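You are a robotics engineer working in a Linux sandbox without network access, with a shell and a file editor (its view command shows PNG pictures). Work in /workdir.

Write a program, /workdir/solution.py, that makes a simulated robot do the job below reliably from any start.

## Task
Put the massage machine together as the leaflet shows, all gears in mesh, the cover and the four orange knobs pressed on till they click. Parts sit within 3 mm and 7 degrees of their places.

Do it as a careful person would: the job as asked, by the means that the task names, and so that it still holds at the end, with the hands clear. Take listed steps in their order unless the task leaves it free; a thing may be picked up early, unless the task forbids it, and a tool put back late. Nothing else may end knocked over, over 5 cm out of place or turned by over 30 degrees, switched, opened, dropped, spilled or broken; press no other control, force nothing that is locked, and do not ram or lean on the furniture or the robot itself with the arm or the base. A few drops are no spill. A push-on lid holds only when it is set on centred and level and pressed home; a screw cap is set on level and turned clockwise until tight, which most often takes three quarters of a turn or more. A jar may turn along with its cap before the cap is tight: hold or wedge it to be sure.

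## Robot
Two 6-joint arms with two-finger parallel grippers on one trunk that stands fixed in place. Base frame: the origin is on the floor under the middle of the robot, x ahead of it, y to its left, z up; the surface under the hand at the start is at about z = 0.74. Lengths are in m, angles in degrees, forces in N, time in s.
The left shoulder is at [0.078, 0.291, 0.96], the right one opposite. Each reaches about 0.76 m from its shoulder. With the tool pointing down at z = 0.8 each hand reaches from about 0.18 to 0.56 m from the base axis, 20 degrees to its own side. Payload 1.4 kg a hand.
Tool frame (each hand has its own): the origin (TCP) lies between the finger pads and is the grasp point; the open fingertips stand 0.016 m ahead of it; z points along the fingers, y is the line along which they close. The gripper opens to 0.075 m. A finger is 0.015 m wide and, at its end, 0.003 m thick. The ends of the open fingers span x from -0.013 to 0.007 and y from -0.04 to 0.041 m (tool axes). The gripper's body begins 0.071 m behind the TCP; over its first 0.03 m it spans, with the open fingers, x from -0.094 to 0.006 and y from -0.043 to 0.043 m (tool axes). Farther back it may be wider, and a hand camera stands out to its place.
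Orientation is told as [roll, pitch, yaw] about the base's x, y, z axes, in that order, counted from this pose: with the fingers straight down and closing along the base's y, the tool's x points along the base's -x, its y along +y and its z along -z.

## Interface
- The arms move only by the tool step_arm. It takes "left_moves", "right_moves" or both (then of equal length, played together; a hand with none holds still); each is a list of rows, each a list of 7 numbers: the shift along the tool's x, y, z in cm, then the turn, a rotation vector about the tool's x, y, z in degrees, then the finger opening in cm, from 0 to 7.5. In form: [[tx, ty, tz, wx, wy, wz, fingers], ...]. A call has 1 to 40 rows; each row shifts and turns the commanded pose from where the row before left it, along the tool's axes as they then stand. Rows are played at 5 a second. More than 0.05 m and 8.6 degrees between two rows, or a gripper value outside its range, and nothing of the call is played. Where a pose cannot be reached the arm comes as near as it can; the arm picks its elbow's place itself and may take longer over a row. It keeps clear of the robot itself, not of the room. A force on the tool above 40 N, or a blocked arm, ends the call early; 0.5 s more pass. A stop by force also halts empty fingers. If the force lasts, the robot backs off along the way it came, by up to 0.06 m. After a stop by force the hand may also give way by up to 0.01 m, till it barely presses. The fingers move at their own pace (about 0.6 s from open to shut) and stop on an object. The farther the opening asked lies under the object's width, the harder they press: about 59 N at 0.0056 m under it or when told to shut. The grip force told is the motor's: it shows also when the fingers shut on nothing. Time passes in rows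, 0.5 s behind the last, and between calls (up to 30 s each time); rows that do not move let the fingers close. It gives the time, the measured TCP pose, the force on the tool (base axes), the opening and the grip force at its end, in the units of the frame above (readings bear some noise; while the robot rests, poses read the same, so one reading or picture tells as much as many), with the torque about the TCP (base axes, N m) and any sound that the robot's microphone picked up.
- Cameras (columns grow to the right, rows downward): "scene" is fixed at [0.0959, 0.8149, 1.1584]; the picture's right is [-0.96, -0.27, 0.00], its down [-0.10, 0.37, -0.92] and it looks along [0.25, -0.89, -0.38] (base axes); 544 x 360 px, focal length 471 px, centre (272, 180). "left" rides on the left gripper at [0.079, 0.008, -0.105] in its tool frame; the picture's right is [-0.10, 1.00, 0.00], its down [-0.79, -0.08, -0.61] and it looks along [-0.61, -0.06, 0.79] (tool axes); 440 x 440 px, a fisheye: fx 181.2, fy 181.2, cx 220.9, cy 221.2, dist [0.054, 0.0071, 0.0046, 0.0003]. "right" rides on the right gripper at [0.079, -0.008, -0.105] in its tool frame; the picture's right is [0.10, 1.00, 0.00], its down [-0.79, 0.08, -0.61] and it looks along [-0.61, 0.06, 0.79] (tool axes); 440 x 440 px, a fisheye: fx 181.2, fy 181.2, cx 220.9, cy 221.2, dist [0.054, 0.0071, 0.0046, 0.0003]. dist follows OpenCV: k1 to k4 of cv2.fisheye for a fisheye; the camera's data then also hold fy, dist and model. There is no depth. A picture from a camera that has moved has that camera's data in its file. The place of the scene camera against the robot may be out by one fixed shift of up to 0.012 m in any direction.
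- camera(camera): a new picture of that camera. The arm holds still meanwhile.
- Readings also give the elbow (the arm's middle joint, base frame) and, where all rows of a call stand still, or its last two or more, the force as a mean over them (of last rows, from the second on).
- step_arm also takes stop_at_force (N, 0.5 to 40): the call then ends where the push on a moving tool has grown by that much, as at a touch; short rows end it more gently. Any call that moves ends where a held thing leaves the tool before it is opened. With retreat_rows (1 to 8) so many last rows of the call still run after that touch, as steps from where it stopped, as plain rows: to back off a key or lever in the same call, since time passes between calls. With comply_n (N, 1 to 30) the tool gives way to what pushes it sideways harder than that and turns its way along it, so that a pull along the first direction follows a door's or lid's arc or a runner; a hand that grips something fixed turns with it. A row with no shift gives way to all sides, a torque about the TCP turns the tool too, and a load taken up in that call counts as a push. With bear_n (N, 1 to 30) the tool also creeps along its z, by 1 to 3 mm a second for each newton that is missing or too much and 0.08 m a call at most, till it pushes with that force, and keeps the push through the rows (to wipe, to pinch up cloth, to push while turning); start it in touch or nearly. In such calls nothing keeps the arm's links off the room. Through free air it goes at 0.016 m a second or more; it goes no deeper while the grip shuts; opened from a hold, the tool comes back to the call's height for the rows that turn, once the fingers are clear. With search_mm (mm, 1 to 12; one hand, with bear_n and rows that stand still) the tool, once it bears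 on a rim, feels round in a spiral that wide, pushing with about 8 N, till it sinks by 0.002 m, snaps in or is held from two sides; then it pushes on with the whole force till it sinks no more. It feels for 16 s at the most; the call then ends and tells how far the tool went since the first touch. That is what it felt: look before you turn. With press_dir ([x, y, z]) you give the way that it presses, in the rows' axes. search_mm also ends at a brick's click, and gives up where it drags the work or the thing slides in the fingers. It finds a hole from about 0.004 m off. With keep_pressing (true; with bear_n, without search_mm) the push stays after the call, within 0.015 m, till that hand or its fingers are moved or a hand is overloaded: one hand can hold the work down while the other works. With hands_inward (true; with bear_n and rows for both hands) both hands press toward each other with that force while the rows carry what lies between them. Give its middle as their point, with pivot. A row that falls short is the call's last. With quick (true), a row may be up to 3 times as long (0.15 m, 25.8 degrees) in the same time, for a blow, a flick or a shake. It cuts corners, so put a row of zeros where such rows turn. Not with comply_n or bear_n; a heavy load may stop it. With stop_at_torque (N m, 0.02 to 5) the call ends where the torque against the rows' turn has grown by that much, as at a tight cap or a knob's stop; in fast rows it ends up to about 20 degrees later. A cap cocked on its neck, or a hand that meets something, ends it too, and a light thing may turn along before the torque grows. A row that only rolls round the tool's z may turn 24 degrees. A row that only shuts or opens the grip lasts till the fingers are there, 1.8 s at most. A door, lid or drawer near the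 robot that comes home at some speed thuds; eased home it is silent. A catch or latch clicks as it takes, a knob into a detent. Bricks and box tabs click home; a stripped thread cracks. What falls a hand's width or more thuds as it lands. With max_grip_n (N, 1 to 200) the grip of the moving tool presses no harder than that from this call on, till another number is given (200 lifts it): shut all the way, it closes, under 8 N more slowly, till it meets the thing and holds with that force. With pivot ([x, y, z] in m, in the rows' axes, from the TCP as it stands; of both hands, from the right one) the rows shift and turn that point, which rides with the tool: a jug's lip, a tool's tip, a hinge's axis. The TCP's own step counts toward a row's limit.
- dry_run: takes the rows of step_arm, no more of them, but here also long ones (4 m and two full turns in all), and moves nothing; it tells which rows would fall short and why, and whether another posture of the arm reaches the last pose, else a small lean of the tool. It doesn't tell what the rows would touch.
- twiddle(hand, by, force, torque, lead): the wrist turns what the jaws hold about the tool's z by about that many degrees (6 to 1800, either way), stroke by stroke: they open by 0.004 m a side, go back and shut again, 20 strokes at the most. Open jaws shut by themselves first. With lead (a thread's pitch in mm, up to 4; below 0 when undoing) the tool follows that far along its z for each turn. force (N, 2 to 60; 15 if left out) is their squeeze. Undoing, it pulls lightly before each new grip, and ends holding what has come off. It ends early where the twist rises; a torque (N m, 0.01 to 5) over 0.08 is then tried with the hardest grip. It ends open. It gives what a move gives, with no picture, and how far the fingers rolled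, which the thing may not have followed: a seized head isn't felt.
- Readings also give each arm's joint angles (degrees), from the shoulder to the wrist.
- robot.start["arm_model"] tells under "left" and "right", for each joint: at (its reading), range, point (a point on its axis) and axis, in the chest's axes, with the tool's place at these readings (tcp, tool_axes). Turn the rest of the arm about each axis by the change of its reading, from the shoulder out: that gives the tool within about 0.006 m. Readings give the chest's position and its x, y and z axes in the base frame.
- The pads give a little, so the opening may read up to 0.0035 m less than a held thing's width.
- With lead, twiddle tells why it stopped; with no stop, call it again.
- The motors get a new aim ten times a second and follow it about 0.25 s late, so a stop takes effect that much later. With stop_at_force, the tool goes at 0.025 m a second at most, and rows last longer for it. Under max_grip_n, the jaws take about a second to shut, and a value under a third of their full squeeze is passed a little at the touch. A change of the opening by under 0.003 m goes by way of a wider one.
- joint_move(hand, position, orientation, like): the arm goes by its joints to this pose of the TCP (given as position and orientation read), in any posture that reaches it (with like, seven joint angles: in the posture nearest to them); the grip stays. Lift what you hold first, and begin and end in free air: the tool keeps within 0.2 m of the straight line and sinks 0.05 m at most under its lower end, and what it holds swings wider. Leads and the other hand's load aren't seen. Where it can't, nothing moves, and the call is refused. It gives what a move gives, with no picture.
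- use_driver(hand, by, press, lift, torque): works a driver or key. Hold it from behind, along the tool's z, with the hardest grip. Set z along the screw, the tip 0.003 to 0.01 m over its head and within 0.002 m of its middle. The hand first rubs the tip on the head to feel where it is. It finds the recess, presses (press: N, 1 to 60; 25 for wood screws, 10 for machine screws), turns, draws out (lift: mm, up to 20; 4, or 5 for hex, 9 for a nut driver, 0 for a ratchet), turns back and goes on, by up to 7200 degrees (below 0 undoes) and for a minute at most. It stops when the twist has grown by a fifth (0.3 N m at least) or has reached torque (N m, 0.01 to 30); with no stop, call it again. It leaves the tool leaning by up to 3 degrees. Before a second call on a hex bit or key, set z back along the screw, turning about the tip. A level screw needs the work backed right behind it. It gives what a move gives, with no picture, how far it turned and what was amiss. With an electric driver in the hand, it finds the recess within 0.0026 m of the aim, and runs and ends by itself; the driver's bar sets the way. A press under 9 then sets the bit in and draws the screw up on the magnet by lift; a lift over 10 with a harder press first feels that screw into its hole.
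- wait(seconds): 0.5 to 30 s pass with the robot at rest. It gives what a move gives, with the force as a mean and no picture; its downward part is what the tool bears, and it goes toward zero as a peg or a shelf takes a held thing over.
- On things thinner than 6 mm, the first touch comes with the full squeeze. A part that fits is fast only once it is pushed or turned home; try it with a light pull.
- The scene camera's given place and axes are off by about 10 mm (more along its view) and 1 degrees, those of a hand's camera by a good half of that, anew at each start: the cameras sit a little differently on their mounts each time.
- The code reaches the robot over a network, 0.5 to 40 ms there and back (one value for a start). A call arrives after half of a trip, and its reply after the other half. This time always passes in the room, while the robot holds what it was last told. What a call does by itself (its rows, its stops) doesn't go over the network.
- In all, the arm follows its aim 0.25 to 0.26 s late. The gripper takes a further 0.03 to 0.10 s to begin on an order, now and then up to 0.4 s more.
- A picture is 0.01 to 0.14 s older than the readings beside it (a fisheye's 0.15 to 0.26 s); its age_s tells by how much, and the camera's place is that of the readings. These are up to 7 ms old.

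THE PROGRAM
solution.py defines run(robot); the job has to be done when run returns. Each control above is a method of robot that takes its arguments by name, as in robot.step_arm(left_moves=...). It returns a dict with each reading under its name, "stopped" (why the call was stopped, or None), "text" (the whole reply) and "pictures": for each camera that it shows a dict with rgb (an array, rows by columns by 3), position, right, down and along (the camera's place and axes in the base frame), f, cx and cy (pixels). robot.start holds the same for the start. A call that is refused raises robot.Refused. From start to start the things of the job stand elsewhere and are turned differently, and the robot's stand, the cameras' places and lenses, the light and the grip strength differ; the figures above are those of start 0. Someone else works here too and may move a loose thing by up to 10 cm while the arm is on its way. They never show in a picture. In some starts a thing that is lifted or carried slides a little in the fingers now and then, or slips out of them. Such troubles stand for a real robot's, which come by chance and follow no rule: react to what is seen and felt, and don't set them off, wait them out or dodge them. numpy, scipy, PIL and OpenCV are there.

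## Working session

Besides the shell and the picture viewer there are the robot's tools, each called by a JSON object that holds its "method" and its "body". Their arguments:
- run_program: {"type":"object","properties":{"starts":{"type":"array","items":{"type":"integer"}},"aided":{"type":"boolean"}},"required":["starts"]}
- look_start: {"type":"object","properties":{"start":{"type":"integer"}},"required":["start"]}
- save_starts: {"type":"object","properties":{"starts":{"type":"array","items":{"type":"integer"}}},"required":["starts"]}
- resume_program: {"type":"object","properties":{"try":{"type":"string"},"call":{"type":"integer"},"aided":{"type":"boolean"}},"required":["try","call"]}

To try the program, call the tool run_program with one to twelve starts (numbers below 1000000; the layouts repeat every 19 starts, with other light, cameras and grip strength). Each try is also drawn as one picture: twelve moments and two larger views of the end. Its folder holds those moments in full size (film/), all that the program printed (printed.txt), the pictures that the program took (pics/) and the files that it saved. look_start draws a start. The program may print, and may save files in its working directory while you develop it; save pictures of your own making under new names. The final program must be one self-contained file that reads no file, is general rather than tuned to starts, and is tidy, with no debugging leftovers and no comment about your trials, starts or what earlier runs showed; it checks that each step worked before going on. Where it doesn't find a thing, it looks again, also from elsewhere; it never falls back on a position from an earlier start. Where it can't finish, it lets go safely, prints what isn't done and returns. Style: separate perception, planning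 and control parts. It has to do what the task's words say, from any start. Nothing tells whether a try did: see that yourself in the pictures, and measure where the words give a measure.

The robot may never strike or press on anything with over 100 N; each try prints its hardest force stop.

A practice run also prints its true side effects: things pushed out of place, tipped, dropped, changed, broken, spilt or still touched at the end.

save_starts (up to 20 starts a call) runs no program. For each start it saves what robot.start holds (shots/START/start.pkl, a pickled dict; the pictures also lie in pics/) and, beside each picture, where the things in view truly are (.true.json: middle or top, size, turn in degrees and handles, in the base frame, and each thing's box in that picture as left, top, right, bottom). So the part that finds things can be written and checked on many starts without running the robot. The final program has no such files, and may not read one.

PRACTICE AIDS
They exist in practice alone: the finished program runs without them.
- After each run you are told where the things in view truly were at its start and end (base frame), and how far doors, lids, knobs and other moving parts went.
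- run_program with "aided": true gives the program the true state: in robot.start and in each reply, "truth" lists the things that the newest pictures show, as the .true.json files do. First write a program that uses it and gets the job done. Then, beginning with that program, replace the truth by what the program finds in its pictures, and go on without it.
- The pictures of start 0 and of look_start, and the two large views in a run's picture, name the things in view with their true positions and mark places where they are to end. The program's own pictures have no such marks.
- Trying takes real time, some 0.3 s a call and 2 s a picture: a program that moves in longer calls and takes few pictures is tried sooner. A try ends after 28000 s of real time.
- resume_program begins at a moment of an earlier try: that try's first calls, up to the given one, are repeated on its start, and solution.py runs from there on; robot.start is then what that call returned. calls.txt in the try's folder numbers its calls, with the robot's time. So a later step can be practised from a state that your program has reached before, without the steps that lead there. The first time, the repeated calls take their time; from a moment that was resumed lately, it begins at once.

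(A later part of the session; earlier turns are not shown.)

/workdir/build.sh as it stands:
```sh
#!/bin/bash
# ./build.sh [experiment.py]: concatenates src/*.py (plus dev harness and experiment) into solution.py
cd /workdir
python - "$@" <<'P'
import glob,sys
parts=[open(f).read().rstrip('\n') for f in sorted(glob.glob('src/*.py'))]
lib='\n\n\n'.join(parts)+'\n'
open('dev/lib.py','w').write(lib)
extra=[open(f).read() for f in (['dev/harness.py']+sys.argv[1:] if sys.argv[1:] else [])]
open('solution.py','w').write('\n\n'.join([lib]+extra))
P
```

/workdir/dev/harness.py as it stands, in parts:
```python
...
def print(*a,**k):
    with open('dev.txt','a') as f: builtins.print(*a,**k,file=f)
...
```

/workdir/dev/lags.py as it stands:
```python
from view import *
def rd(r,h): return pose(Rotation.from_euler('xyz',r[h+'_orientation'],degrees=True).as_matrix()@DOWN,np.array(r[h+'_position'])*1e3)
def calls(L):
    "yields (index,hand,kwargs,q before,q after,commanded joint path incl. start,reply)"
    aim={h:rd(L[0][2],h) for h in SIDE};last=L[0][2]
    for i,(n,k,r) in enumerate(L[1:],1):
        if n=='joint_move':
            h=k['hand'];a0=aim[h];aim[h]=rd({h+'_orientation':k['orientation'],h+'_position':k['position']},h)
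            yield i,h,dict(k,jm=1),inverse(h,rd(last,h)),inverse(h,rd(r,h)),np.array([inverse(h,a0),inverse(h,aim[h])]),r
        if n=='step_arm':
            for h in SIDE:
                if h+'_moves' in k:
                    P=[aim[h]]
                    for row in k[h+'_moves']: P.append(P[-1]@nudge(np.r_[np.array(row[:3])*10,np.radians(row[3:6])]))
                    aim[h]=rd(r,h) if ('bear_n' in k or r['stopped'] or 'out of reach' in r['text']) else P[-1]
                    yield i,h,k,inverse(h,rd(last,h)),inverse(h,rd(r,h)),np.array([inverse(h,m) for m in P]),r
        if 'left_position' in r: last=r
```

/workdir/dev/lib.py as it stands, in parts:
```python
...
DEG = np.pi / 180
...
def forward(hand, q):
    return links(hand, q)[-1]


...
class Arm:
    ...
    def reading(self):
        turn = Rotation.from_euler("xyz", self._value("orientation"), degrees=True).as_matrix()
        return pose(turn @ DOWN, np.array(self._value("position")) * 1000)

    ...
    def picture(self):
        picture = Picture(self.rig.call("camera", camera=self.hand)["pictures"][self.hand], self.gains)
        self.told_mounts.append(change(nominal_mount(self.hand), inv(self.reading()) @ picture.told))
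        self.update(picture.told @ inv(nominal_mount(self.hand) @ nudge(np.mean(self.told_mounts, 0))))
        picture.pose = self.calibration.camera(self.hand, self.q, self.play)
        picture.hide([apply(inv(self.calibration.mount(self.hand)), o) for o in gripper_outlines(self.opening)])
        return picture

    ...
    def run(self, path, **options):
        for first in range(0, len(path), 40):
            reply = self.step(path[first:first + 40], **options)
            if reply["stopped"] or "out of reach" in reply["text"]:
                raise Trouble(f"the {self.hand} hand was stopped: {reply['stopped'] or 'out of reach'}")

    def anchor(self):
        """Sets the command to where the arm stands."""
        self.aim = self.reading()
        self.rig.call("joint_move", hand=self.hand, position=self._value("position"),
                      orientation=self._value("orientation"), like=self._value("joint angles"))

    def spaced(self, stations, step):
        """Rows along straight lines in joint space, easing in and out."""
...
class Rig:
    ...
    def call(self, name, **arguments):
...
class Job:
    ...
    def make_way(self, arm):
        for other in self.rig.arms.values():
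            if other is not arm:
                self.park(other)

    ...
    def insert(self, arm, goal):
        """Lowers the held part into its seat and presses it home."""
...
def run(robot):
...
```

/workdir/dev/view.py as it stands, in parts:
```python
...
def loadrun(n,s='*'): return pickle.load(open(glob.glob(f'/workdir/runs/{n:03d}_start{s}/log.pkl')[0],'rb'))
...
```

```bash
cd /workdir; cat > tmp/t9.py <<'E'
import sys;sys.path.insert(0,'/workdir/dev')
from view import *
from lags import calls
for s in (0,10,13,14):
    L,N=loadrun(18,s);t=0;k0=0
    for i,h,k,q0,q1,P,r in calls(L):
        if 'jm' in k or 'bear_n' in k: t=r['time'];continue
        e=(P[-1]-q1)/DEG
        if (np.abs(e[2:4]).max()>1.6) and k0<7:
            k0+=1;print(s,i,'rows',len(P)-1,'dt %.1f'%(r['time']-t-0.2*(len(P)-1)-.5),'res',e[1:4],'q',q1[1:4]/DEG,'from',q0[1:4]/DEG,'v',(P[-3]-P[max(-4,-len(P))])[1:4]/DEG,(P[-2]-P[-3])[1:4]/DEG,'F',r[h+'_wrist_force'])
        t=r['time']
E
sed -i 's/^if 1:/if __name__=="__main__":/' dev/lags.py; tail -n +18 dev/lags.py | head -5; python tmp/t9.py | tail -32
```

```text
0 197 rows 4 dt 0.5 res [ 0.02 -0.13  2.86] q [ 52.99 -53.06  -6.04] from [ 50.42 -40.75 -13.6 ] v [-0.61 -6.05  6.15] [ 3.58 -4.85  2.47] F [-0.9, -0.5, -2.4]
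0 199 rows 5 dt 0.4 res [-0.74 -1.07  2.15] q [ 44.49 -43.82  -5.08] from [ 52.99 -53.06  -6.04] v [-2.38  2.16  2.11] [-1.63  1.37  0.49] F [2.6, 4.5, -1.6]
0 250 rows 4 dt 0.5 res [ 0.91 -1.57  3.09] q [ 52.15 -51.59  -6.19] from [ 50.25 -41.79 -12.68] v [-0.7  -5.12  5.52] [ 3.85 -4.49  2.11] F [-4.1, -4.5, -2.7]
0 252 rows 5 dt 0.5 res [-1.33 -0.02  2.38] q [ 44.47 -43.66  -4.89] from [ 52.15 -51.59  -6.19] v [-2.25  1.99  2.25] [-1.66  1.36  0.45] F [3.0, 4.0, -1.5]
0 304 rows 4 dt 0.5 res [0.17 0.02 1.95] q [ 52.07 -51.69  -5.86] from [ 50.   -40.28 -13.94] v [-1.24 -5.38  6.04] [ 3.99 -4.3   2.01] F [-5.6, -5.9, -4.5]
0 317 rows 13 dt 0.1 res [ 1.6  -1.92  0.91] q [ 42.73 -31.08 -14.37] from [  4.82  17.14 -21.09] v [ 3.27 -4.12  0.65] [ 0.5  -1.02 -0.16] F [-6.6, 4.1, -2.8]
0 357 rows 4 dt 0.5 res [ 0.51 -1.21  2.65] q [ 52.03 -51.32  -6.27] from [ 49.83 -39.92 -14.26] v [-0.97 -6.03  6.36] [ 3.97 -4.4   2.07] F [-6.4, -7.4, -3.6]
10 14 rows 13 dt 0.1 res [ 1.15 -1.96  1.3 ] q [ 64.02 -55.69 -11.78] from [ 62.95 -59.46 -19.73] v [0.12 0.21 0.8 ] [0.06 0.11 0.4 ] F [-3.8, 2.5, -1.0]
10 25 rows 7 dt 0.1 res [ 1.64 -3.1   2.11] q [ 60.64 -54.17 -26.  ] from [ 36.39 -12.94 -50.97] v [ 4.97 -8.7   5.54] [ 2.49 -4.36  2.78] F [-10.4, -7.7, -2.8]
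10 54 rows 8 dt 0.5 res [ 1.57 -1.65  0.16] q [ 53.99 -34.84 -49.09] from [ 44.17 -10.45 -39.04] v [ 2.22 -5.08 -2.04] [ 0.4  -0.75  0.31] F [-8.1, -5.0, -1.3]
10 222 rows 4 dt 0.5 res [ 0.09 -1.63  1.29] q [ 51.62 -35.76 -19.06] from [ 51.96 -30.68 -25.05] v [-1.02 -5.45  5.77] [ 0.99 -0.17  0.26] F [-3.3, -3.2, -3.2]
10 226 rows 5 dt 0.4 res [-1.04 -2.08  1.62] q [ 48.97 -45.34  -7.56] from [ 51.58 -44.1  -11.55] v [-1.18 -1.22  2.24] [-0.47 -0.82  1.3 ] F [3.0, 3.5, -2.3]
10 245 rows 7 dt 0.4 res [ 1.72 -2.19  1.19] q [ 60.55 -58.06 -20.32] from [ 41.26 -22.63 -39.1 ] v [ 4.69 -8.36  4.49] [ 1.02 -1.98  0.81] F [-9.3, 6.7, -3.0]
10 340 rows 13 dt 0.1 res [-0.41  1.85 -0.91] q [ 47.74 -45.36  -7.75] from [  4.35  17.45 -21.42] v [ 3.58 -5.08  1.1 ] [ 0.92 -1.27 -0.23] F [-6.4, 4.5, -2.4]
13 25 rows 7 dt 0.5 res [ 1.52 -2.29  1.69] q [ 47.57 -30.36 -34.85] from [ 27.83   0.77 -53.8 ] v [ 4.03 -6.45  4.21] [ 2.01 -3.21  2.1 ] F [-6.6, -4.7, -2.0]
13 94 rows 13 dt 0.1 res [-1.62  2.45 -2.49] q [ 69.09 -62.1  -10.39] from [  6.05  16.28 -17.78] v [ 5.65 -6.91  0.51] [ 0.48 -1.4  -0.64] F [11.1, -1.8, 1.4]
13 102 rows 5 dt 0.2 res [-0.1   1.49 -1.81] q [ 70.47 -53.81 -20.68] from [ 67.18 -58.98 -13.12] v [ 1.1   2.14 -3.27] [ 0.7   0.77 -1.54] F [-10.6, 2.4, 1.9]
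13 104 rows 3 dt 0.2 res [-0.99  2.06 -1.49] q [ 71.36 -54.38 -21.76] from [ 70.47 -53.81 -20.68] v [-0.    0.   -0.44] [-0.    0.    1.35] F [-13.0, 4.4, 0.5]
13 108 rows 4 dt 0.1 res [-2.26  1.64 -0.47] q [ 69.97 -56.41 -18.37] from [ 68.86 -48.86 -25.83] v [-0.37 -3.06  3.92] [-0.02 -1.88  2.  ] F [10.1, -1.8, -1.3]
13 196 rows 3 dt 0.1 res [ 0.8   0.47 -1.96] q [ 58.52 -33.28 -25.  ] from [ 58.49 -33.14 -24.89] v [ 0.   -0.   -0.51] [ 0.   -0.    1.23] F [6.7, 5.5, 2.5]
13 197 rows 3 dt -0.0 res [ 0.72  0.5  -2.39] q [ 58.61 -33.31 -25.06] from [ 58.52 -33.28 -25.  ] v [0.   0.   0.48] [-0.    0.    0.98] F [-6.7, -6.6, 2.4]
14 17 rows 15 dt 0.0 res [ 1.52 -1.62  1.23] q [ 49.96 -46.55  -7.  ] from [  0.36  21.07 -24.78] v [ 3.48 -4.66  1.31] [ 1.74 -2.33  0.65] F [-0.2, -0.8, -0.5]
14 25 rows 6 dt 0.1 res [ 2.48 -3.47  2.09] q [ 58.4  -51.17 -27.01] from [ 42.79 -23.15 -48.44] v [ 4.27 -7.65  5.85] [ 2.14 -3.83  2.93] F [-12.8, -11.6, -2.4]
14 148 rows 5 dt 0.5 res [ 1.51 -1.74  1.02] q [ 67.41 -52.32 -39.26] from [ 59.17 -35.91 -47.73] v [ 4.27 -7.42  3.95] [ 0.14 -1.46  0.62] F [-13.4, -2.0, -0.5]
14 192 rows 7 dt 0.5 res [ 1.75 -2.09  1.21] q [ 48.46 -34.91 -31.59] from [ 36.32 -14.03 -42.86] v [ 2.95 -4.89  2.77] [ 0.57 -0.95  0.04] F [-6.0, 2.8, -0.5]
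14 264 rows 16 dt 0.2 res [ 0.92 -1.65  1.08] q [ 59.78 -46.93 -23.21] from [ 25.42  26.53 -60.06] v [ 3.34 -5.83  2.4 ] [ 0.05 -0.85 -0.03] F [-6.6, -7.7, -3.1]
14 266 rows 2 dt 0.5 res [ 1.17 -2.23  1.08] q [ 60.7  -55.41 -15.52] from [ 59.78 -46.93 -23.21] v [0. 0. 0.] [ 1.17 -9.06  7.69] F [-9.5, -11.2, -4.1]
```

```bash
cd /workdir; cat > dev/x7.py <<'E'
def _run(robot):
    job=Job(robot);arm=job.rig.arms['left'];job.make_way(arm)
    far=np.radians([-11.2,67.5,-59.5,-12.5,-5,-13]);near=np.radians([30,6,16,-18,0,-30]);mid=np.radians([-10,56,-27,-52,0,-13])
    def flow(a,b):
        g=[cv2.cvtColor(np.uint8(np.clip(p.rgb,0,255)),cv2.COLOR_RGB2GRAY) for p in (a,b)]
        f=cv2.calcOpticalFlowFarneback(*g,None,.5,5,25,5,7,1.5,0);w=cv2.Laplacian(cv2.GaussianBlur(g[0],(0,0),2),cv2.CV_32F)
        m=(np.abs(w)>.7)&a.usable;m[:40]=0;m[230:]=0
        return np.median(f[m],0)
    for name,a,b,n,hold in (('long',near,far,12,1),('long',near,far,12,2),('long',near,far,12,3),('long',near,far,18,1),('long',near,far,24,1),('short',far,mid,3,1),('short',far,mid,6,1),('short',mid,far,3,1),('short',mid,far,6,1)):
        arm.run(arm.spaced([a],30)+[a]*3)
        pace=np.ones(n+1);pace[[0,-1]]=.5;path=[a+(b-a)*u for u in np.cumsum(pace)/pace.sum()]
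        t=job.rig.reply['time']
        try: arm.run(path+[b]*hold)
        except Trouble as e: print(e);arm.anchor();continue
        q1=arm.q;dt=job.rig.reply['time']-t-.2*(n+1+hold)-.5;p1=arm.picture();job.rig.call('wait',seconds=1);q2=arm.q;p2=arm.picture()
        print(name,n,hold,'dt %.1f'%dt,'res',(b-q1)/DEG,'after wait',(b-q2)/DEG,'flow',flow(p1,p2))
E
./build.sh dev/x7.py
```

```text
(no output)
```

{"method": "run_program", "body": {"starts": [13]}}

```text
start 13: the program ran to its end; ended at 73 s after 46 calls; force stops 0; side effects: none; picture: runs/019_start13/film.png
truly, at the start (base frame, m): machine housing middle [0.361, -0.01, 0.765], turned -90.0 degrees; gear motor middle [0.545, 0.192, 0.76], turned 43.0 degrees; battery pack middle [0.494, -0.338, 0.757], turned -88.0 degrees; idler gear middle [0.498, -0.071, 0.75], turned 83.0 degrees; drive gear middle [0.509, 0.093, 0.761], turned -95.0 degrees; kneading disc middle [0.42, 0.329, 0.751], turned 179.0 degrees; idler gear middle [0.595, -0.289, 0.75], turned 113.0 degrees; drive gear middle [0.508, -0.163, 0.761], turned -35.0 degrees; kneading disc middle [0.257, 0.177, 0.751], turned -89.0 degrees; massage knob middle [0.339, 0.301, 0.753], turned -147.0 degrees; massage knob middle [0.382, 0.15, 0.753], turned -13.0 degrees; massage knob middle [0.226, -0.018, 0.753], turned -35.0 degrees; massage knob middle [0.248, -0.086, 0.753], turned 96.0 degrees; machine cover middle [0.324, -0.217, 0.752], turned -2.0 degrees; machine leaflet middle [0.697, 0.056, 0.873], turned -89.0 degrees
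truly, at the end (base frame, m): machine housing middle [0.361, -0.01, 0.765], turned -90.0 degrees; gear motor middle [0.546, 0.194, 0.76], turned 45.0 degrees; battery pack middle [0.494, -0.338, 0.757], turned -88.0 degrees; idler gear middle [0.498, -0.071, 0.75], turned 83.0 degrees; drive gear middle [0.509, 0.093, 0.761], turned -95.0 degrees; kneading disc middle [0.42, 0.329, 0.751], turned 179.0 degrees; idler gear middle [0.595, -0.289, 0.75], turned 113.0 degrees; drive gear middle [0.508, -0.163, 0.761], turned -35.0 degrees; kneading disc middle [0.257, 0.177, 0.751], turned -89.0 degrees; massage knob middle [0.339, 0.301, 0.753], turned -147.0 degrees; massage knob middle [0.382, 0.15, 0.753], turned -13.0 degrees; massage knob middle [0.226, -0.018, 0.753], turned -35.0 degrees; massage knob middle [0.248, -0.086, 0.753], turned 96.0 degrees; machine cover middle [0.324, -0.217, 0.752], turned -2.0 degrees; machine leaflet middle [0.697, 0.056, 0.873], turned -89.0 degrees; green plug middle [0.459, -0.674, 0.748], turned 1.0 degrees
```

```bash
cd /workdir; cat runs/019_start13/dev.txt | cut -c1-200
```

```text
long 12 1 dt -0.0 res [-0.2  0.6  0.3 -0.8 -0.2  0.3] after wait [-0.2  0.4  0.  -0.8 -0.2  0.3] flow [0.7 6.2]
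long 12 2 dt 0.0 res [-0.1 -1.9  3.  -3.2 -0.2  0.3] after wait [-0.1 -2.   2.6 -2.4 -0.3  0.2] flow [0. 0.]
long 12 3 dt 0.1 res [-0.2 -2.2  3.4 -2.4 -0.4  0.3] after wait [-0.1 -1.8  2.3 -1.9 -0.5  0.3] flow [1.  2.4]
long 18 1 dt 0.0 res [-0.2  0.6  0.2 -0.2 -0.4  0.2] after wait [-0.2  0.6  0.1 -0.2 -0.4  0.2] flow [0.2 3.7]
long 24 1 dt 0.0 res [-0.1 -0.4  2.6 -2.  -0.5  0.2] after wait [-0.1 -0.2  1.  -1.1 -0.5  0.2] flow [0.5 7. ]
short 3 1 dt 0.1 res [ 0.3  0.3 -1.   1.7  0.5  0. ] after wait [ 0.3  0.4 -0.9  1.3  0.5 -0. ] flow [-0.  0.]
short 6 1 dt 0.0 res [ 0.3 -1.3 -1.4 -0.4  0.4 -0.1] after wait [ 0.2 -1.2 -1.2 -0.2  0.5 -0.1] flow [-0. -0.]
short 3 1 dt 0.0 res [-0.3 -3.   3.8 -3.  -0.4 -0. ] after wait [-0.3 -3.8  4.  -2.8 -0.5 -0.1] flow [0.3 2.1]
short 6 1 dt 0.2 res [-0.1 -3.2  2.9 -2.3 -0.5 -0.1] after wait [-0.  -3.8  3.9 -2.9 -0.5 -0. ] flow [0.2 1.1]
```

```bash
cd /workdir; cat > dev/x7.py <<'E'
def _run(robot):
    job=Job(robot);arm=job.rig.arms['left'];job.make_way(arm)
    for el in (-30,-42,-48,-54,-60):
      for k in range(2):
        sh=31.5-el*.55
        b=np.radians([0,sh,el,-sh-el-5-15*k,-5,-13]);a=np.radians([20,15,16,-35,0,-30])
        arm.run(arm.spaced([a],40)+[a])
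        arm.run(arm.spaced([b],40)+[b]);o=[(b-arm.q)[1:4]/DEG];z=[(arm.reading()-forward('left',b))[[0,2],3]]
        for i in range(4): job.rig.call('wait',seconds=.5);o.append((b-arm.q)[1:4]/DEG);z.append((arm.reading()-forward('left',b))[[0,2],3])
        print(el,forward('left',b)[:3,3].round(),*o,'xz',z[0],z[1],z[-1])
E
./build.sh dev/x7.py
```

```text
(no output)
```

{"method": "run_program", "body": {"starts": [13]}}

```text
start 13: the program ran to its end; ended at 91 s after 61 calls; force stops 0; side effects: none; picture: runs/020_start13/film.png
truly, at the start (base frame, m): machine housing middle [0.361, -0.01, 0.765], turned -90.0 degrees; gear motor middle [0.545, 0.192, 0.76], turned 43.0 degrees; battery pack middle [0.494, -0.338, 0.757], turned -88.0 degrees; idler gear middle [0.498, -0.071, 0.75], turned 83.0 degrees; drive gear middle [0.509, 0.093, 0.761], turned -95.0 degrees; kneading disc middle [0.42, 0.329, 0.751], turned 179.0 degrees; idler gear middle [0.595, -0.289, 0.75], turned 113.0 degrees; drive gear middle [0.508, -0.163, 0.761], turned -35.0 degrees; kneading disc middle [0.257, 0.177, 0.751], turned -89.0 degrees; massage knob middle [0.339, 0.301, 0.753], turned -147.0 degrees; massage knob middle [0.382, 0.15, 0.753], turned -13.0 degrees; massage knob middle [0.226, -0.018, 0.753], turned -35.0 degrees; massage knob middle [0.248, -0.086, 0.753], turned 96.0 degrees; machine cover middle [0.324, -0.217, 0.752], turned -2.0 degrees; machine leaflet middle [0.697, 0.056, 0.873], turned -89.0 degrees
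truly, at the end (base frame, m): machine housing middle [0.361, -0.01, 0.765], turned -90.0 degrees; gear motor middle [0.545, 0.192, 0.76], turned 43.0 degrees; battery pack middle [0.494, -0.338, 0.757], turned -88.0 degrees; idler gear middle [0.498, -0.071, 0.75], turned 83.0 degrees; drive gear middle [0.509, 0.093, 0.761], turned -95.0 degrees; kneading disc middle [0.42, 0.329, 0.751], turned 179.0 degrees; idler gear middle [0.595, -0.289, 0.75], turned 113.0 degrees; drive gear middle [0.508, -0.163, 0.761], turned -35.0 degrees; kneading disc middle [0.257, 0.177, 0.751], turned -89.0 degrees; massage knob middle [0.339, 0.301, 0.753], turned -147.0 degrees; massage knob middle [0.382, 0.15, 0.753], turned -13.0 degrees; massage knob middle [0.226, -0.018, 0.753], turned -35.0 degrees; massage knob middle [0.248, -0.086, 0.753], turned 96.0 degrees; machine cover middle [0.324, -0.217, 0.752], turned -2.0 degrees; machine leaflet middle [0.697, 0.056, 0.873], turned -89.0 degrees; green plug middle [0.459, -0.674, 0.748], turned 1.0 degrees
```

```bash
cd /workdir; cat runs/020_start13/dev.txt | cut -c1-200
```

```text
-30 [506. 295. 875.] [ 0.8  0.1 -0.1] [ 0.7  0.1 -0.1] [ 0.7  0.1 -0.1] [ 0.7  0.1 -0.1] [ 0.7  0.1 -0.1] xz [0.9 5.8] [0.9 5.7] [1.  5.7]
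-30 [570. 295. 877.] [ 1.4 -1.8  0.2] [ 1.4 -1.7  0.2] [ 1.4 -1.7  0.2] [ 1.3 -1.7  0.1] [ 1.3 -1.7  0.1] xz [-5.2  2.9] [-5.1  2.9] [-5.   2.9]
-42 [526. 295. 875.] [-0.   2.5 -0.9] [-0.1  2.3 -0.9] [-0.   2.2 -0.8] [-0.2  2.4 -1. ] [-0.2  2.4 -1. ] xz [ 6.4 10.1] [5.8 9.1] [5.5 8.7]
-42 [589. 295. 877.] [ 0.6 -0.1 -1.1] [ 0.6 -0.1 -1.1] [ 0.6 -0.1 -1.1] [ 0.6 -0.1 -1. ] [ 0.5 -0.  -1.1] xz [-4.   4.2] [-3.9  3.9] [-3.8  3.8]
-48 [534. 295. 874.] [ 0.6  1.7 -0.7] [ 0.6  1.2 -0.7] [ 0.6  1.1 -0.7] [ 0.4  1.4 -0.9] [ 0.5  1.3 -0.8] xz [ 4.3 11.7] [2.4 9.6] [2.2 9.3]
-48 [597. 295. 877.] [ 0.8  1.2 -1.5] [ 0.5  1.5 -1.7] [ 0.6  1.3 -1.6] [ 0.6  1.3 -1.6] [ 0.6  1.1 -1.5] xz [-0.5 12.2] [-0.7 11. ] [-0.9 10.5]
-54 [540. 295. 873.] [ 0.8  0.3 -0.7] [ 0.8 -0.1 -0.8] [ 0.8 -0.2 -0.8] [ 0.8 -0.2 -0.8] [ 0.8 -0.2 -0.7] xz [-0.8  7.8] [-2.6  5.9] [-2.7  5.6]
-54 [604. 295. 875.] [-0.9  2.5 -2.7] [-0.8  2.1 -2. ] [-0.7  2.  -1.9] [-0.7  1.9 -1.8] [-0.6  1.8 -1.8] xz [-3.4  2.4] [-1.5  2.5] [-1.7  2.2]
-60 [545. 295. 871.] [-0.9  1.5 -1.9] [-1.9  1.8 -1.7] [-2.   1.6 -1.8] [-2.   1.6 -1.8] [-2.   1.6 -1.8] xz [-4.4 -0.6] [-3.8 -7.4] [-5.1 -8.8]
-60 [609. 295. 874.] [-1.9  0.7 -1.5] [-1.3  0.4 -0.8] [-1.3 -0.1 -0.8] [-1.2 -0.1 -0.8] [-1.2 -0.1 -0.8] xz [ -6.9 -15. ] [ -4.  -10.4] [ -5.5 -12.4]
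```

```bash
cd /workdir; grep -A75 "t535 PICK" runs/018_start14/dev.txt | grep -A1 "bear[0-9]* est\|snap" | grep -v "^--\|held" | cut -c1-130; python - <<'E'
import sys;sys.path.insert(0,'/workdir/dev')
from view import *
L,N=loadrun(18,14)
for c in (398,400,429,454,456,480,489,491):
    print(c,L[c][0],{k:v for k,v in L[c][1].items() if 'moves' not in k},L[c][2]['left_wrist_force'],L[c][2]['text'][-260:].split('chest')[0][-10:],[ (k,v) for k,v in L[c][2].items() if not k.startswith(('left','right','chest','text','truth','pictures'))])
print([t for t in L[402][2]['truth'] if 'knob' in t['name']][:1])
for s,c in((13,62),(10,61)):
    L,N=loadrun(18,s);print(L[c][2]['left_grip_width'],L[c][2]['right_grip_width'])
E
```

```text
  #455 bear6 est [-0.8 -1.2 -0.9 -0.1 -0.5  0.2] true  F [-1.9  0.6 -0.9] w27.2
  #457 bear28 est [-0.3 -1.7 -2.   0.2 -0.3 -0. ] true  F [-1.3  0.5  2. ] w27.2
  #458 look est [ 0.1 -1.7 -1.9  0.1 -0.3  0. ] true [ -0.3  -1.3  -1.2 102.3   0. ] F [-1.3  0.5  2. ] w27.2
  #467 bear6 est [ 0.6  1.2  6.5 -0.2  0.4  0.7] true  F [-0.6  1.1 -0.6] w27.2
  #469 bear6w est [0.8 0.6 6.  0.1 0.5 0.1] true  F [ 0.7 -0.6  0.4] w27.2
  #471 bear28 est [ 0.3 -1.7 -1.8  0.2  0.3 -0.1] true  F [ 1.1 -1.3  0. ] w27.2
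  #472 look est [ 0.4 -1.5 -1.8  0.2  0.3 -0.1] true [ -0.3  -0.3  -1.2 102.3   1. ] F [ 1.1 -1.3  0. ] w27.2
  #479 bear6 est [-0.8 -1.2 -1.2 -0.2 -0.9 -0.1] true  F [-1.4  0.3  0.1] w27.2
  #481 bear28 est [-0.3 -1.1 -1.7 -0.  -0.5 -0.3] true  F [ 2.3 -2.2  1.7] w27.2
  #482 look est [ 0.1 -1.3 -1.7 -0.  -0.6 -0.3] true [ -0.3  -0.3  -1.2 102.3   1. ] F [ 2.3 -2.2  1.7] w27.2
  #490 bear6 est [-0.7 -1.1 -1.5  0.  -0.4  1. ] true  F [-1.7  1.8 -0.6] w27.2
  #491 t597.5 step_arm {'bear_n': 28} {'heard': 'snap'}
  #492 bear28 est [-0.3 -1.7 -2.1  0.3 -0.1  0.9] true  F [0.  0.3 2. ] w27.2
  #493 look est [ 0.2 -1.6 -2.2  0.3 -0.1  0.9] true [ -0.3  -1.3  -1.2 104.3   4. ] F [0.  0.3 2. ] w27.2
  #516 t627.4 step_arm {'bear_n': 6} {'heard': 'snap'}
  #517 bear6 est [ 0.8 -0.6 -0.1  0.5 -0.5  0. ] true  F [-1.1  1.  -0.6] w27.3
  #519 bear12 est [ 2.3  1.6 -2.   0.1  0.3  0. ] true  F [-3.   3.2  0.1] w27.3
  #520 look est [ 1.6  1.8 -2.5  0.1  0.3  0. ] true [  2.    3.3  -2.2 117.3   5. ] F [-3.   3.2  0.1] w27.3
398 step_arm {'bear_n': 6, 'press_dir': [0.02118780155132153, 0.017252518805542377, 0.9996266441328413]} [2.2, -0.7, 7.7] , -160.0]
 [('stopped', None), ('time', 490.4)]
400 step_arm {'bear_n': 28, 'press_dir': [0.019415295681774306, 0.017219016480248723, 0.999663219171858]} [0.6, -2.8, 20.3] , -160.0]
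 [('stopped', None), ('time', 493.3), ('heard', 'snap')]
429 step_arm {'bear_n': 6, 'press_dir': [0.030727689500893107, 0.009029496579543673, 0.9994870070638521]} [1.4, -0.8, 7.8] , -190.0]
 [('stopped', None), ('time', 524.4), ('heard', 'snap')]
454 step_arm {'bear_n': 6, 'press_dir': [0.15894533657888094, 0.02734895210651744, 0.9869085138950326]} [0.9, -1.4, 6.3] 0, -70.0]
 [('stopped', None), ('time', 553.5)]
456 step_arm {'bear_n': 28, 'press_dir': [0.14691062827347817, 0.02736355934506618, 0.9887712085817735]} [0.4, -0.4, 21.5] 0, -70.0]
 [('stopped', None), ('time', 556.4)]
480 step_arm {'bear_n': 28, 'press_dir': [0.14367502373435012, 0.02254211845628833, 0.9893681521306599]} [1.0, -1.5, 21.1] 0, -70.0]
 [('stopped', None), ('time', 585.6)]
489 step_arm {'bear_n': 6, 'press_dir': [0.15767904050479148, 0.035050482025692234, 0.9868681694609746]} [3.8, -2.3, 4.3] 0, -70.0]
 [('stopped', None), ('time', 594.6)]
491 step_arm {'bear_n': 28, 'press_dir': [0.1491155445729554, 0.0316539280681397, 0.9883129986014391]} [0.3, -1.6, 19.8] 0, -70.0]
 [('stopped', None), ('time', 597.5), ('heard', 'snap')]
[{'name': 'massage knob', 'centre': [0.333, 0.321, 0.753], 'size': [0.029, 0.029, 0.027], 'yaw': 57.0, 'tilt': 0, 'foot_top_z': [0.74, 0.767]}]
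0.0179 0.0722
0.075 0.0
```

```bash
cd /workdir; python - <<'E'
import sys;sys.path.insert(0,'/workdir/dev')
from view import *
L,N=loadrun(18,14)
for c in (337,354,358,402,406,433,437,458,482,493,497,520,len(L)-2):
    while 'pictures' not in L[c][2] or not L[c][2]['pictures']: c-=1
    print(c,[(t['name'].split()[1][:4],t['centre'][2],t['foot_top_z'],t['tilt']) for t in L[c][2]['truth'] if t['centre'][2]>.78 and 'leaf' not in t['name']])
print(L[456][2]['text'][:200]);print([k for k in L[456][2]])
E
```

```text
336 [('gear', 0.788, [0.767, 0.809], 0), ('gear', 0.788, [0.767, 0.809], 0), ('cove', 0.798, [0.785, 0.81], 0)]
354 [('gear', 0.788, [0.767, 0.809], 0), ('gear', 0.788, [0.767, 0.809], 0), ('disc', 0.809, [0.798, 0.82], 0), ('cove', 0.798, [0.785, 0.81], 0)]
357 [('gear', 0.788, [0.767, 0.809], 0), ('gear', 0.788, [0.767, 0.809], 0), ('disc', 0.809, [0.798, 0.82], 0), ('cove', 0.798, [0.785, 0.81], 0)]
402 [('gear', 0.788, [0.767, 0.809], 0), ('disc', 0.809, [0.798, 0.82], 0), ('gear', 0.788, [0.767, 0.81], 1), ('disc', 0.81, [0.794, 0.825], 5), ('knob', 0.817, [0.802, 0.831], 5), ('cove', 0.798, [0.785, 0.81], 0)]
405 [('gear', 0.788, [0.767, 0.809], 0), ('disc', 0.809, [0.798, 0.82], 0), ('gear', 0.788, [0.767, 0.809], 0), ('disc', 0.809, [0.798, 0.82], 0), ('knob', 0.819, [0.805, 0.832], 0), ('cove', 0.798, [0.785, 0.81], 0)]
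433 [('gear', 0.788, [0.767, 0.809], 0), ('disc', 0.809, [0.798, 0.82], 0), ('gear', 0.788, [0.766, 0.81], 2), ('disc', 0.809, [0.796, 0.823], 3), ('knob', 0.817, [0.803, 0.832], 3), ('knob', 0.821, [0.806, 0.835], 3), ('cove', 0.798, [0.785, 0.81], 0)]
436 [('gear', 0.788, [0.767, 0.809], 0), ('disc', 0.809, [0.798, 0.82], 0), ('gear', 0.788, [0.767, 0.809], 0), ('disc', 0.809, [0.798, 0.82], 0), ('knob', 0.819, [0.805, 0.832], 0), ('knob', 0.819, [0.805, 0.832], 0), ('cove', 0.798, [0.785, 0.81], 0)]
458 [('gear', 0.788, [0.766, 0.81], 1), ('disc', 0.81, [0.794, 0.826], 7), ('gear', 0.788, [0.767, 0.809], 0), ('disc', 0.809, [0.798, 0.82], 0), ('knob', 0.819, [0.805, 0.832], 0), ('knob', 0.819, [0.805, 0.832], 0), ('knob', 0.817, [0.803, 0.831], 0), ('cove', 0.798, [0.785, 0.81], 0)]
482 [('gear', 0.788, [0.767, 0.809], 1), ('disc', 0.81, [0.794, 0.826], 7), ('gear', 0.788, [0.767, 0.809], 0), ('disc', 0.809, [0.798, 0.82], 0), ('knob', 0.819, [0.805, 0.832], 0), ('knob', 0.819, [0.805, 0.832], 0), ('knob', 0.817, [0.803, 0.831], 1), ('cove', 0.798, [0.785, 0.81], 0)]
493 [('gear', 0.788, [0.766, 0.81], 1), ('disc', 0.81, [0.795, 0.825], 5), ('gear', 0.788, [0.767, 0.809], 0), ('disc', 0.809, [0.798, 0.82], 0), ('knob', 0.819, [0.805, 0.832], 0), ('knob', 0.819, [0.805, 0.832], 0), ('knob', 0.817, [0.802, 0.831], 4), ('cove', 0.798, [0.785, 0.81], 0)]
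496 [('gear', 0.788, [0.767, 0.809], 0), ('disc', 0.809, [0.798, 0.82], 0), ('gear', 0.788, [0.767, 0.809], 0), ('disc', 0.809, [0.798, 0.82], 0), ('knob', 0.819, [0.805, 0.832], 0), ('knob', 0.819, [0.805, 0.832], 0), ('knob', 0.819, [0.805, 0.832], 0), ('cove', 0.798, [0.785, 0.81], 0)]
520 [('gear', 0.788, [0.764, 0.812], 4), ('disc', 0.809, [0.794, 0.825], 6), ('gear', 0.788, [0.767, 0.809], 0), ('disc', 0.809, [0.798, 0.82], 0), ('knob', 0.819, [0.805, 0.832], 0), ('knob', 0.819, [0.805, 0.832], 0), ('knob', 0.816, [0.801, 0.831], 5), ('knob', 0.822, [0.807, 0.837], 6), ('cove', 0.798, [0.785, 0.81], 0)]
523 [('gear', 0.788, [0.767, 0.809], 0), ('disc', 0.809, [0.798, 0.82], 0), ('gear', 0.788, [0.767, 0.809], 0), ('disc', 0.809, [0.798, 0.82], 0), ('knob', 0.819, [0.805, 0.832], 0), ('knob', 0.819, [0.805, 0.832], 0), ('knob', 0.819, [0.805, 0.832], 0), ('knob', 0.819, [0.805, 0.832], 0), ('cove', 0.798, [0.785, 0.81], 0)]
time: 556.4
left_position: [0.3714, 0.0135, 0.8231]
left_orientation: [-2.2, -8.0, 2.7]
left_wrist_force: [0.4, -0.4, 21.5]
left_mean force: [0.36, -0.96, 16.94]
left_torque: [0.37, -0.19, 0.12]
left_
['stopped', 'text', 'time', 'left_position', 'left_orientation', 'left_wrist_force', 'left_mean force', 'left_torque', 'left_grip_width', 'left_finger_force', 'left_joint angles', 'left_elbow', 'right_position', 'right_orientation', 'right_wrist_force', 'right_mean force', 'right_torque', 'right_grip_width', 'right_finger_force', 'right_joint angles', 'right_elbow', "left joints allow a turn about the tool's z of", 'chest position', 'chest axes', 'truth', 'pictures']
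```

```bash
cd /workdir; wc -l src/*.py; cat build.sh
```

```text
    8 src/00_head.py
  153 src/10_geometry.py
  210 src/20_edges.py
  114 src/25_solids.py
   65 src/30_shapes.py
  203 src/35_finding.py
  105 src/40_calibration.py
  145 src/45_scene.py
  287 src/50_planning.py
  200 src/60_control.py
  269 src/70_job.py
 1759 total
#!/bin/bash
# ./build.sh [experiment.py]: concatenates src/*.py (plus dev harness and experiment) into solution.py
cd /workdir
python - "$@" <<'P'
import glob,sys
parts=[open(f).read().rstrip('\n') for f in sorted(glob.glob('src/*.py'))]
lib='\n\n\n'.join(parts)+'\n'
open('dev/lib.py','w').write(lib)
extra=[open(f).read() for f in (['dev/harness.py']+sys.argv[1:] if sys.argv[1:] else [])]
open('solution.py','w').write('\n\n'.join([lib]+extra))
P
```

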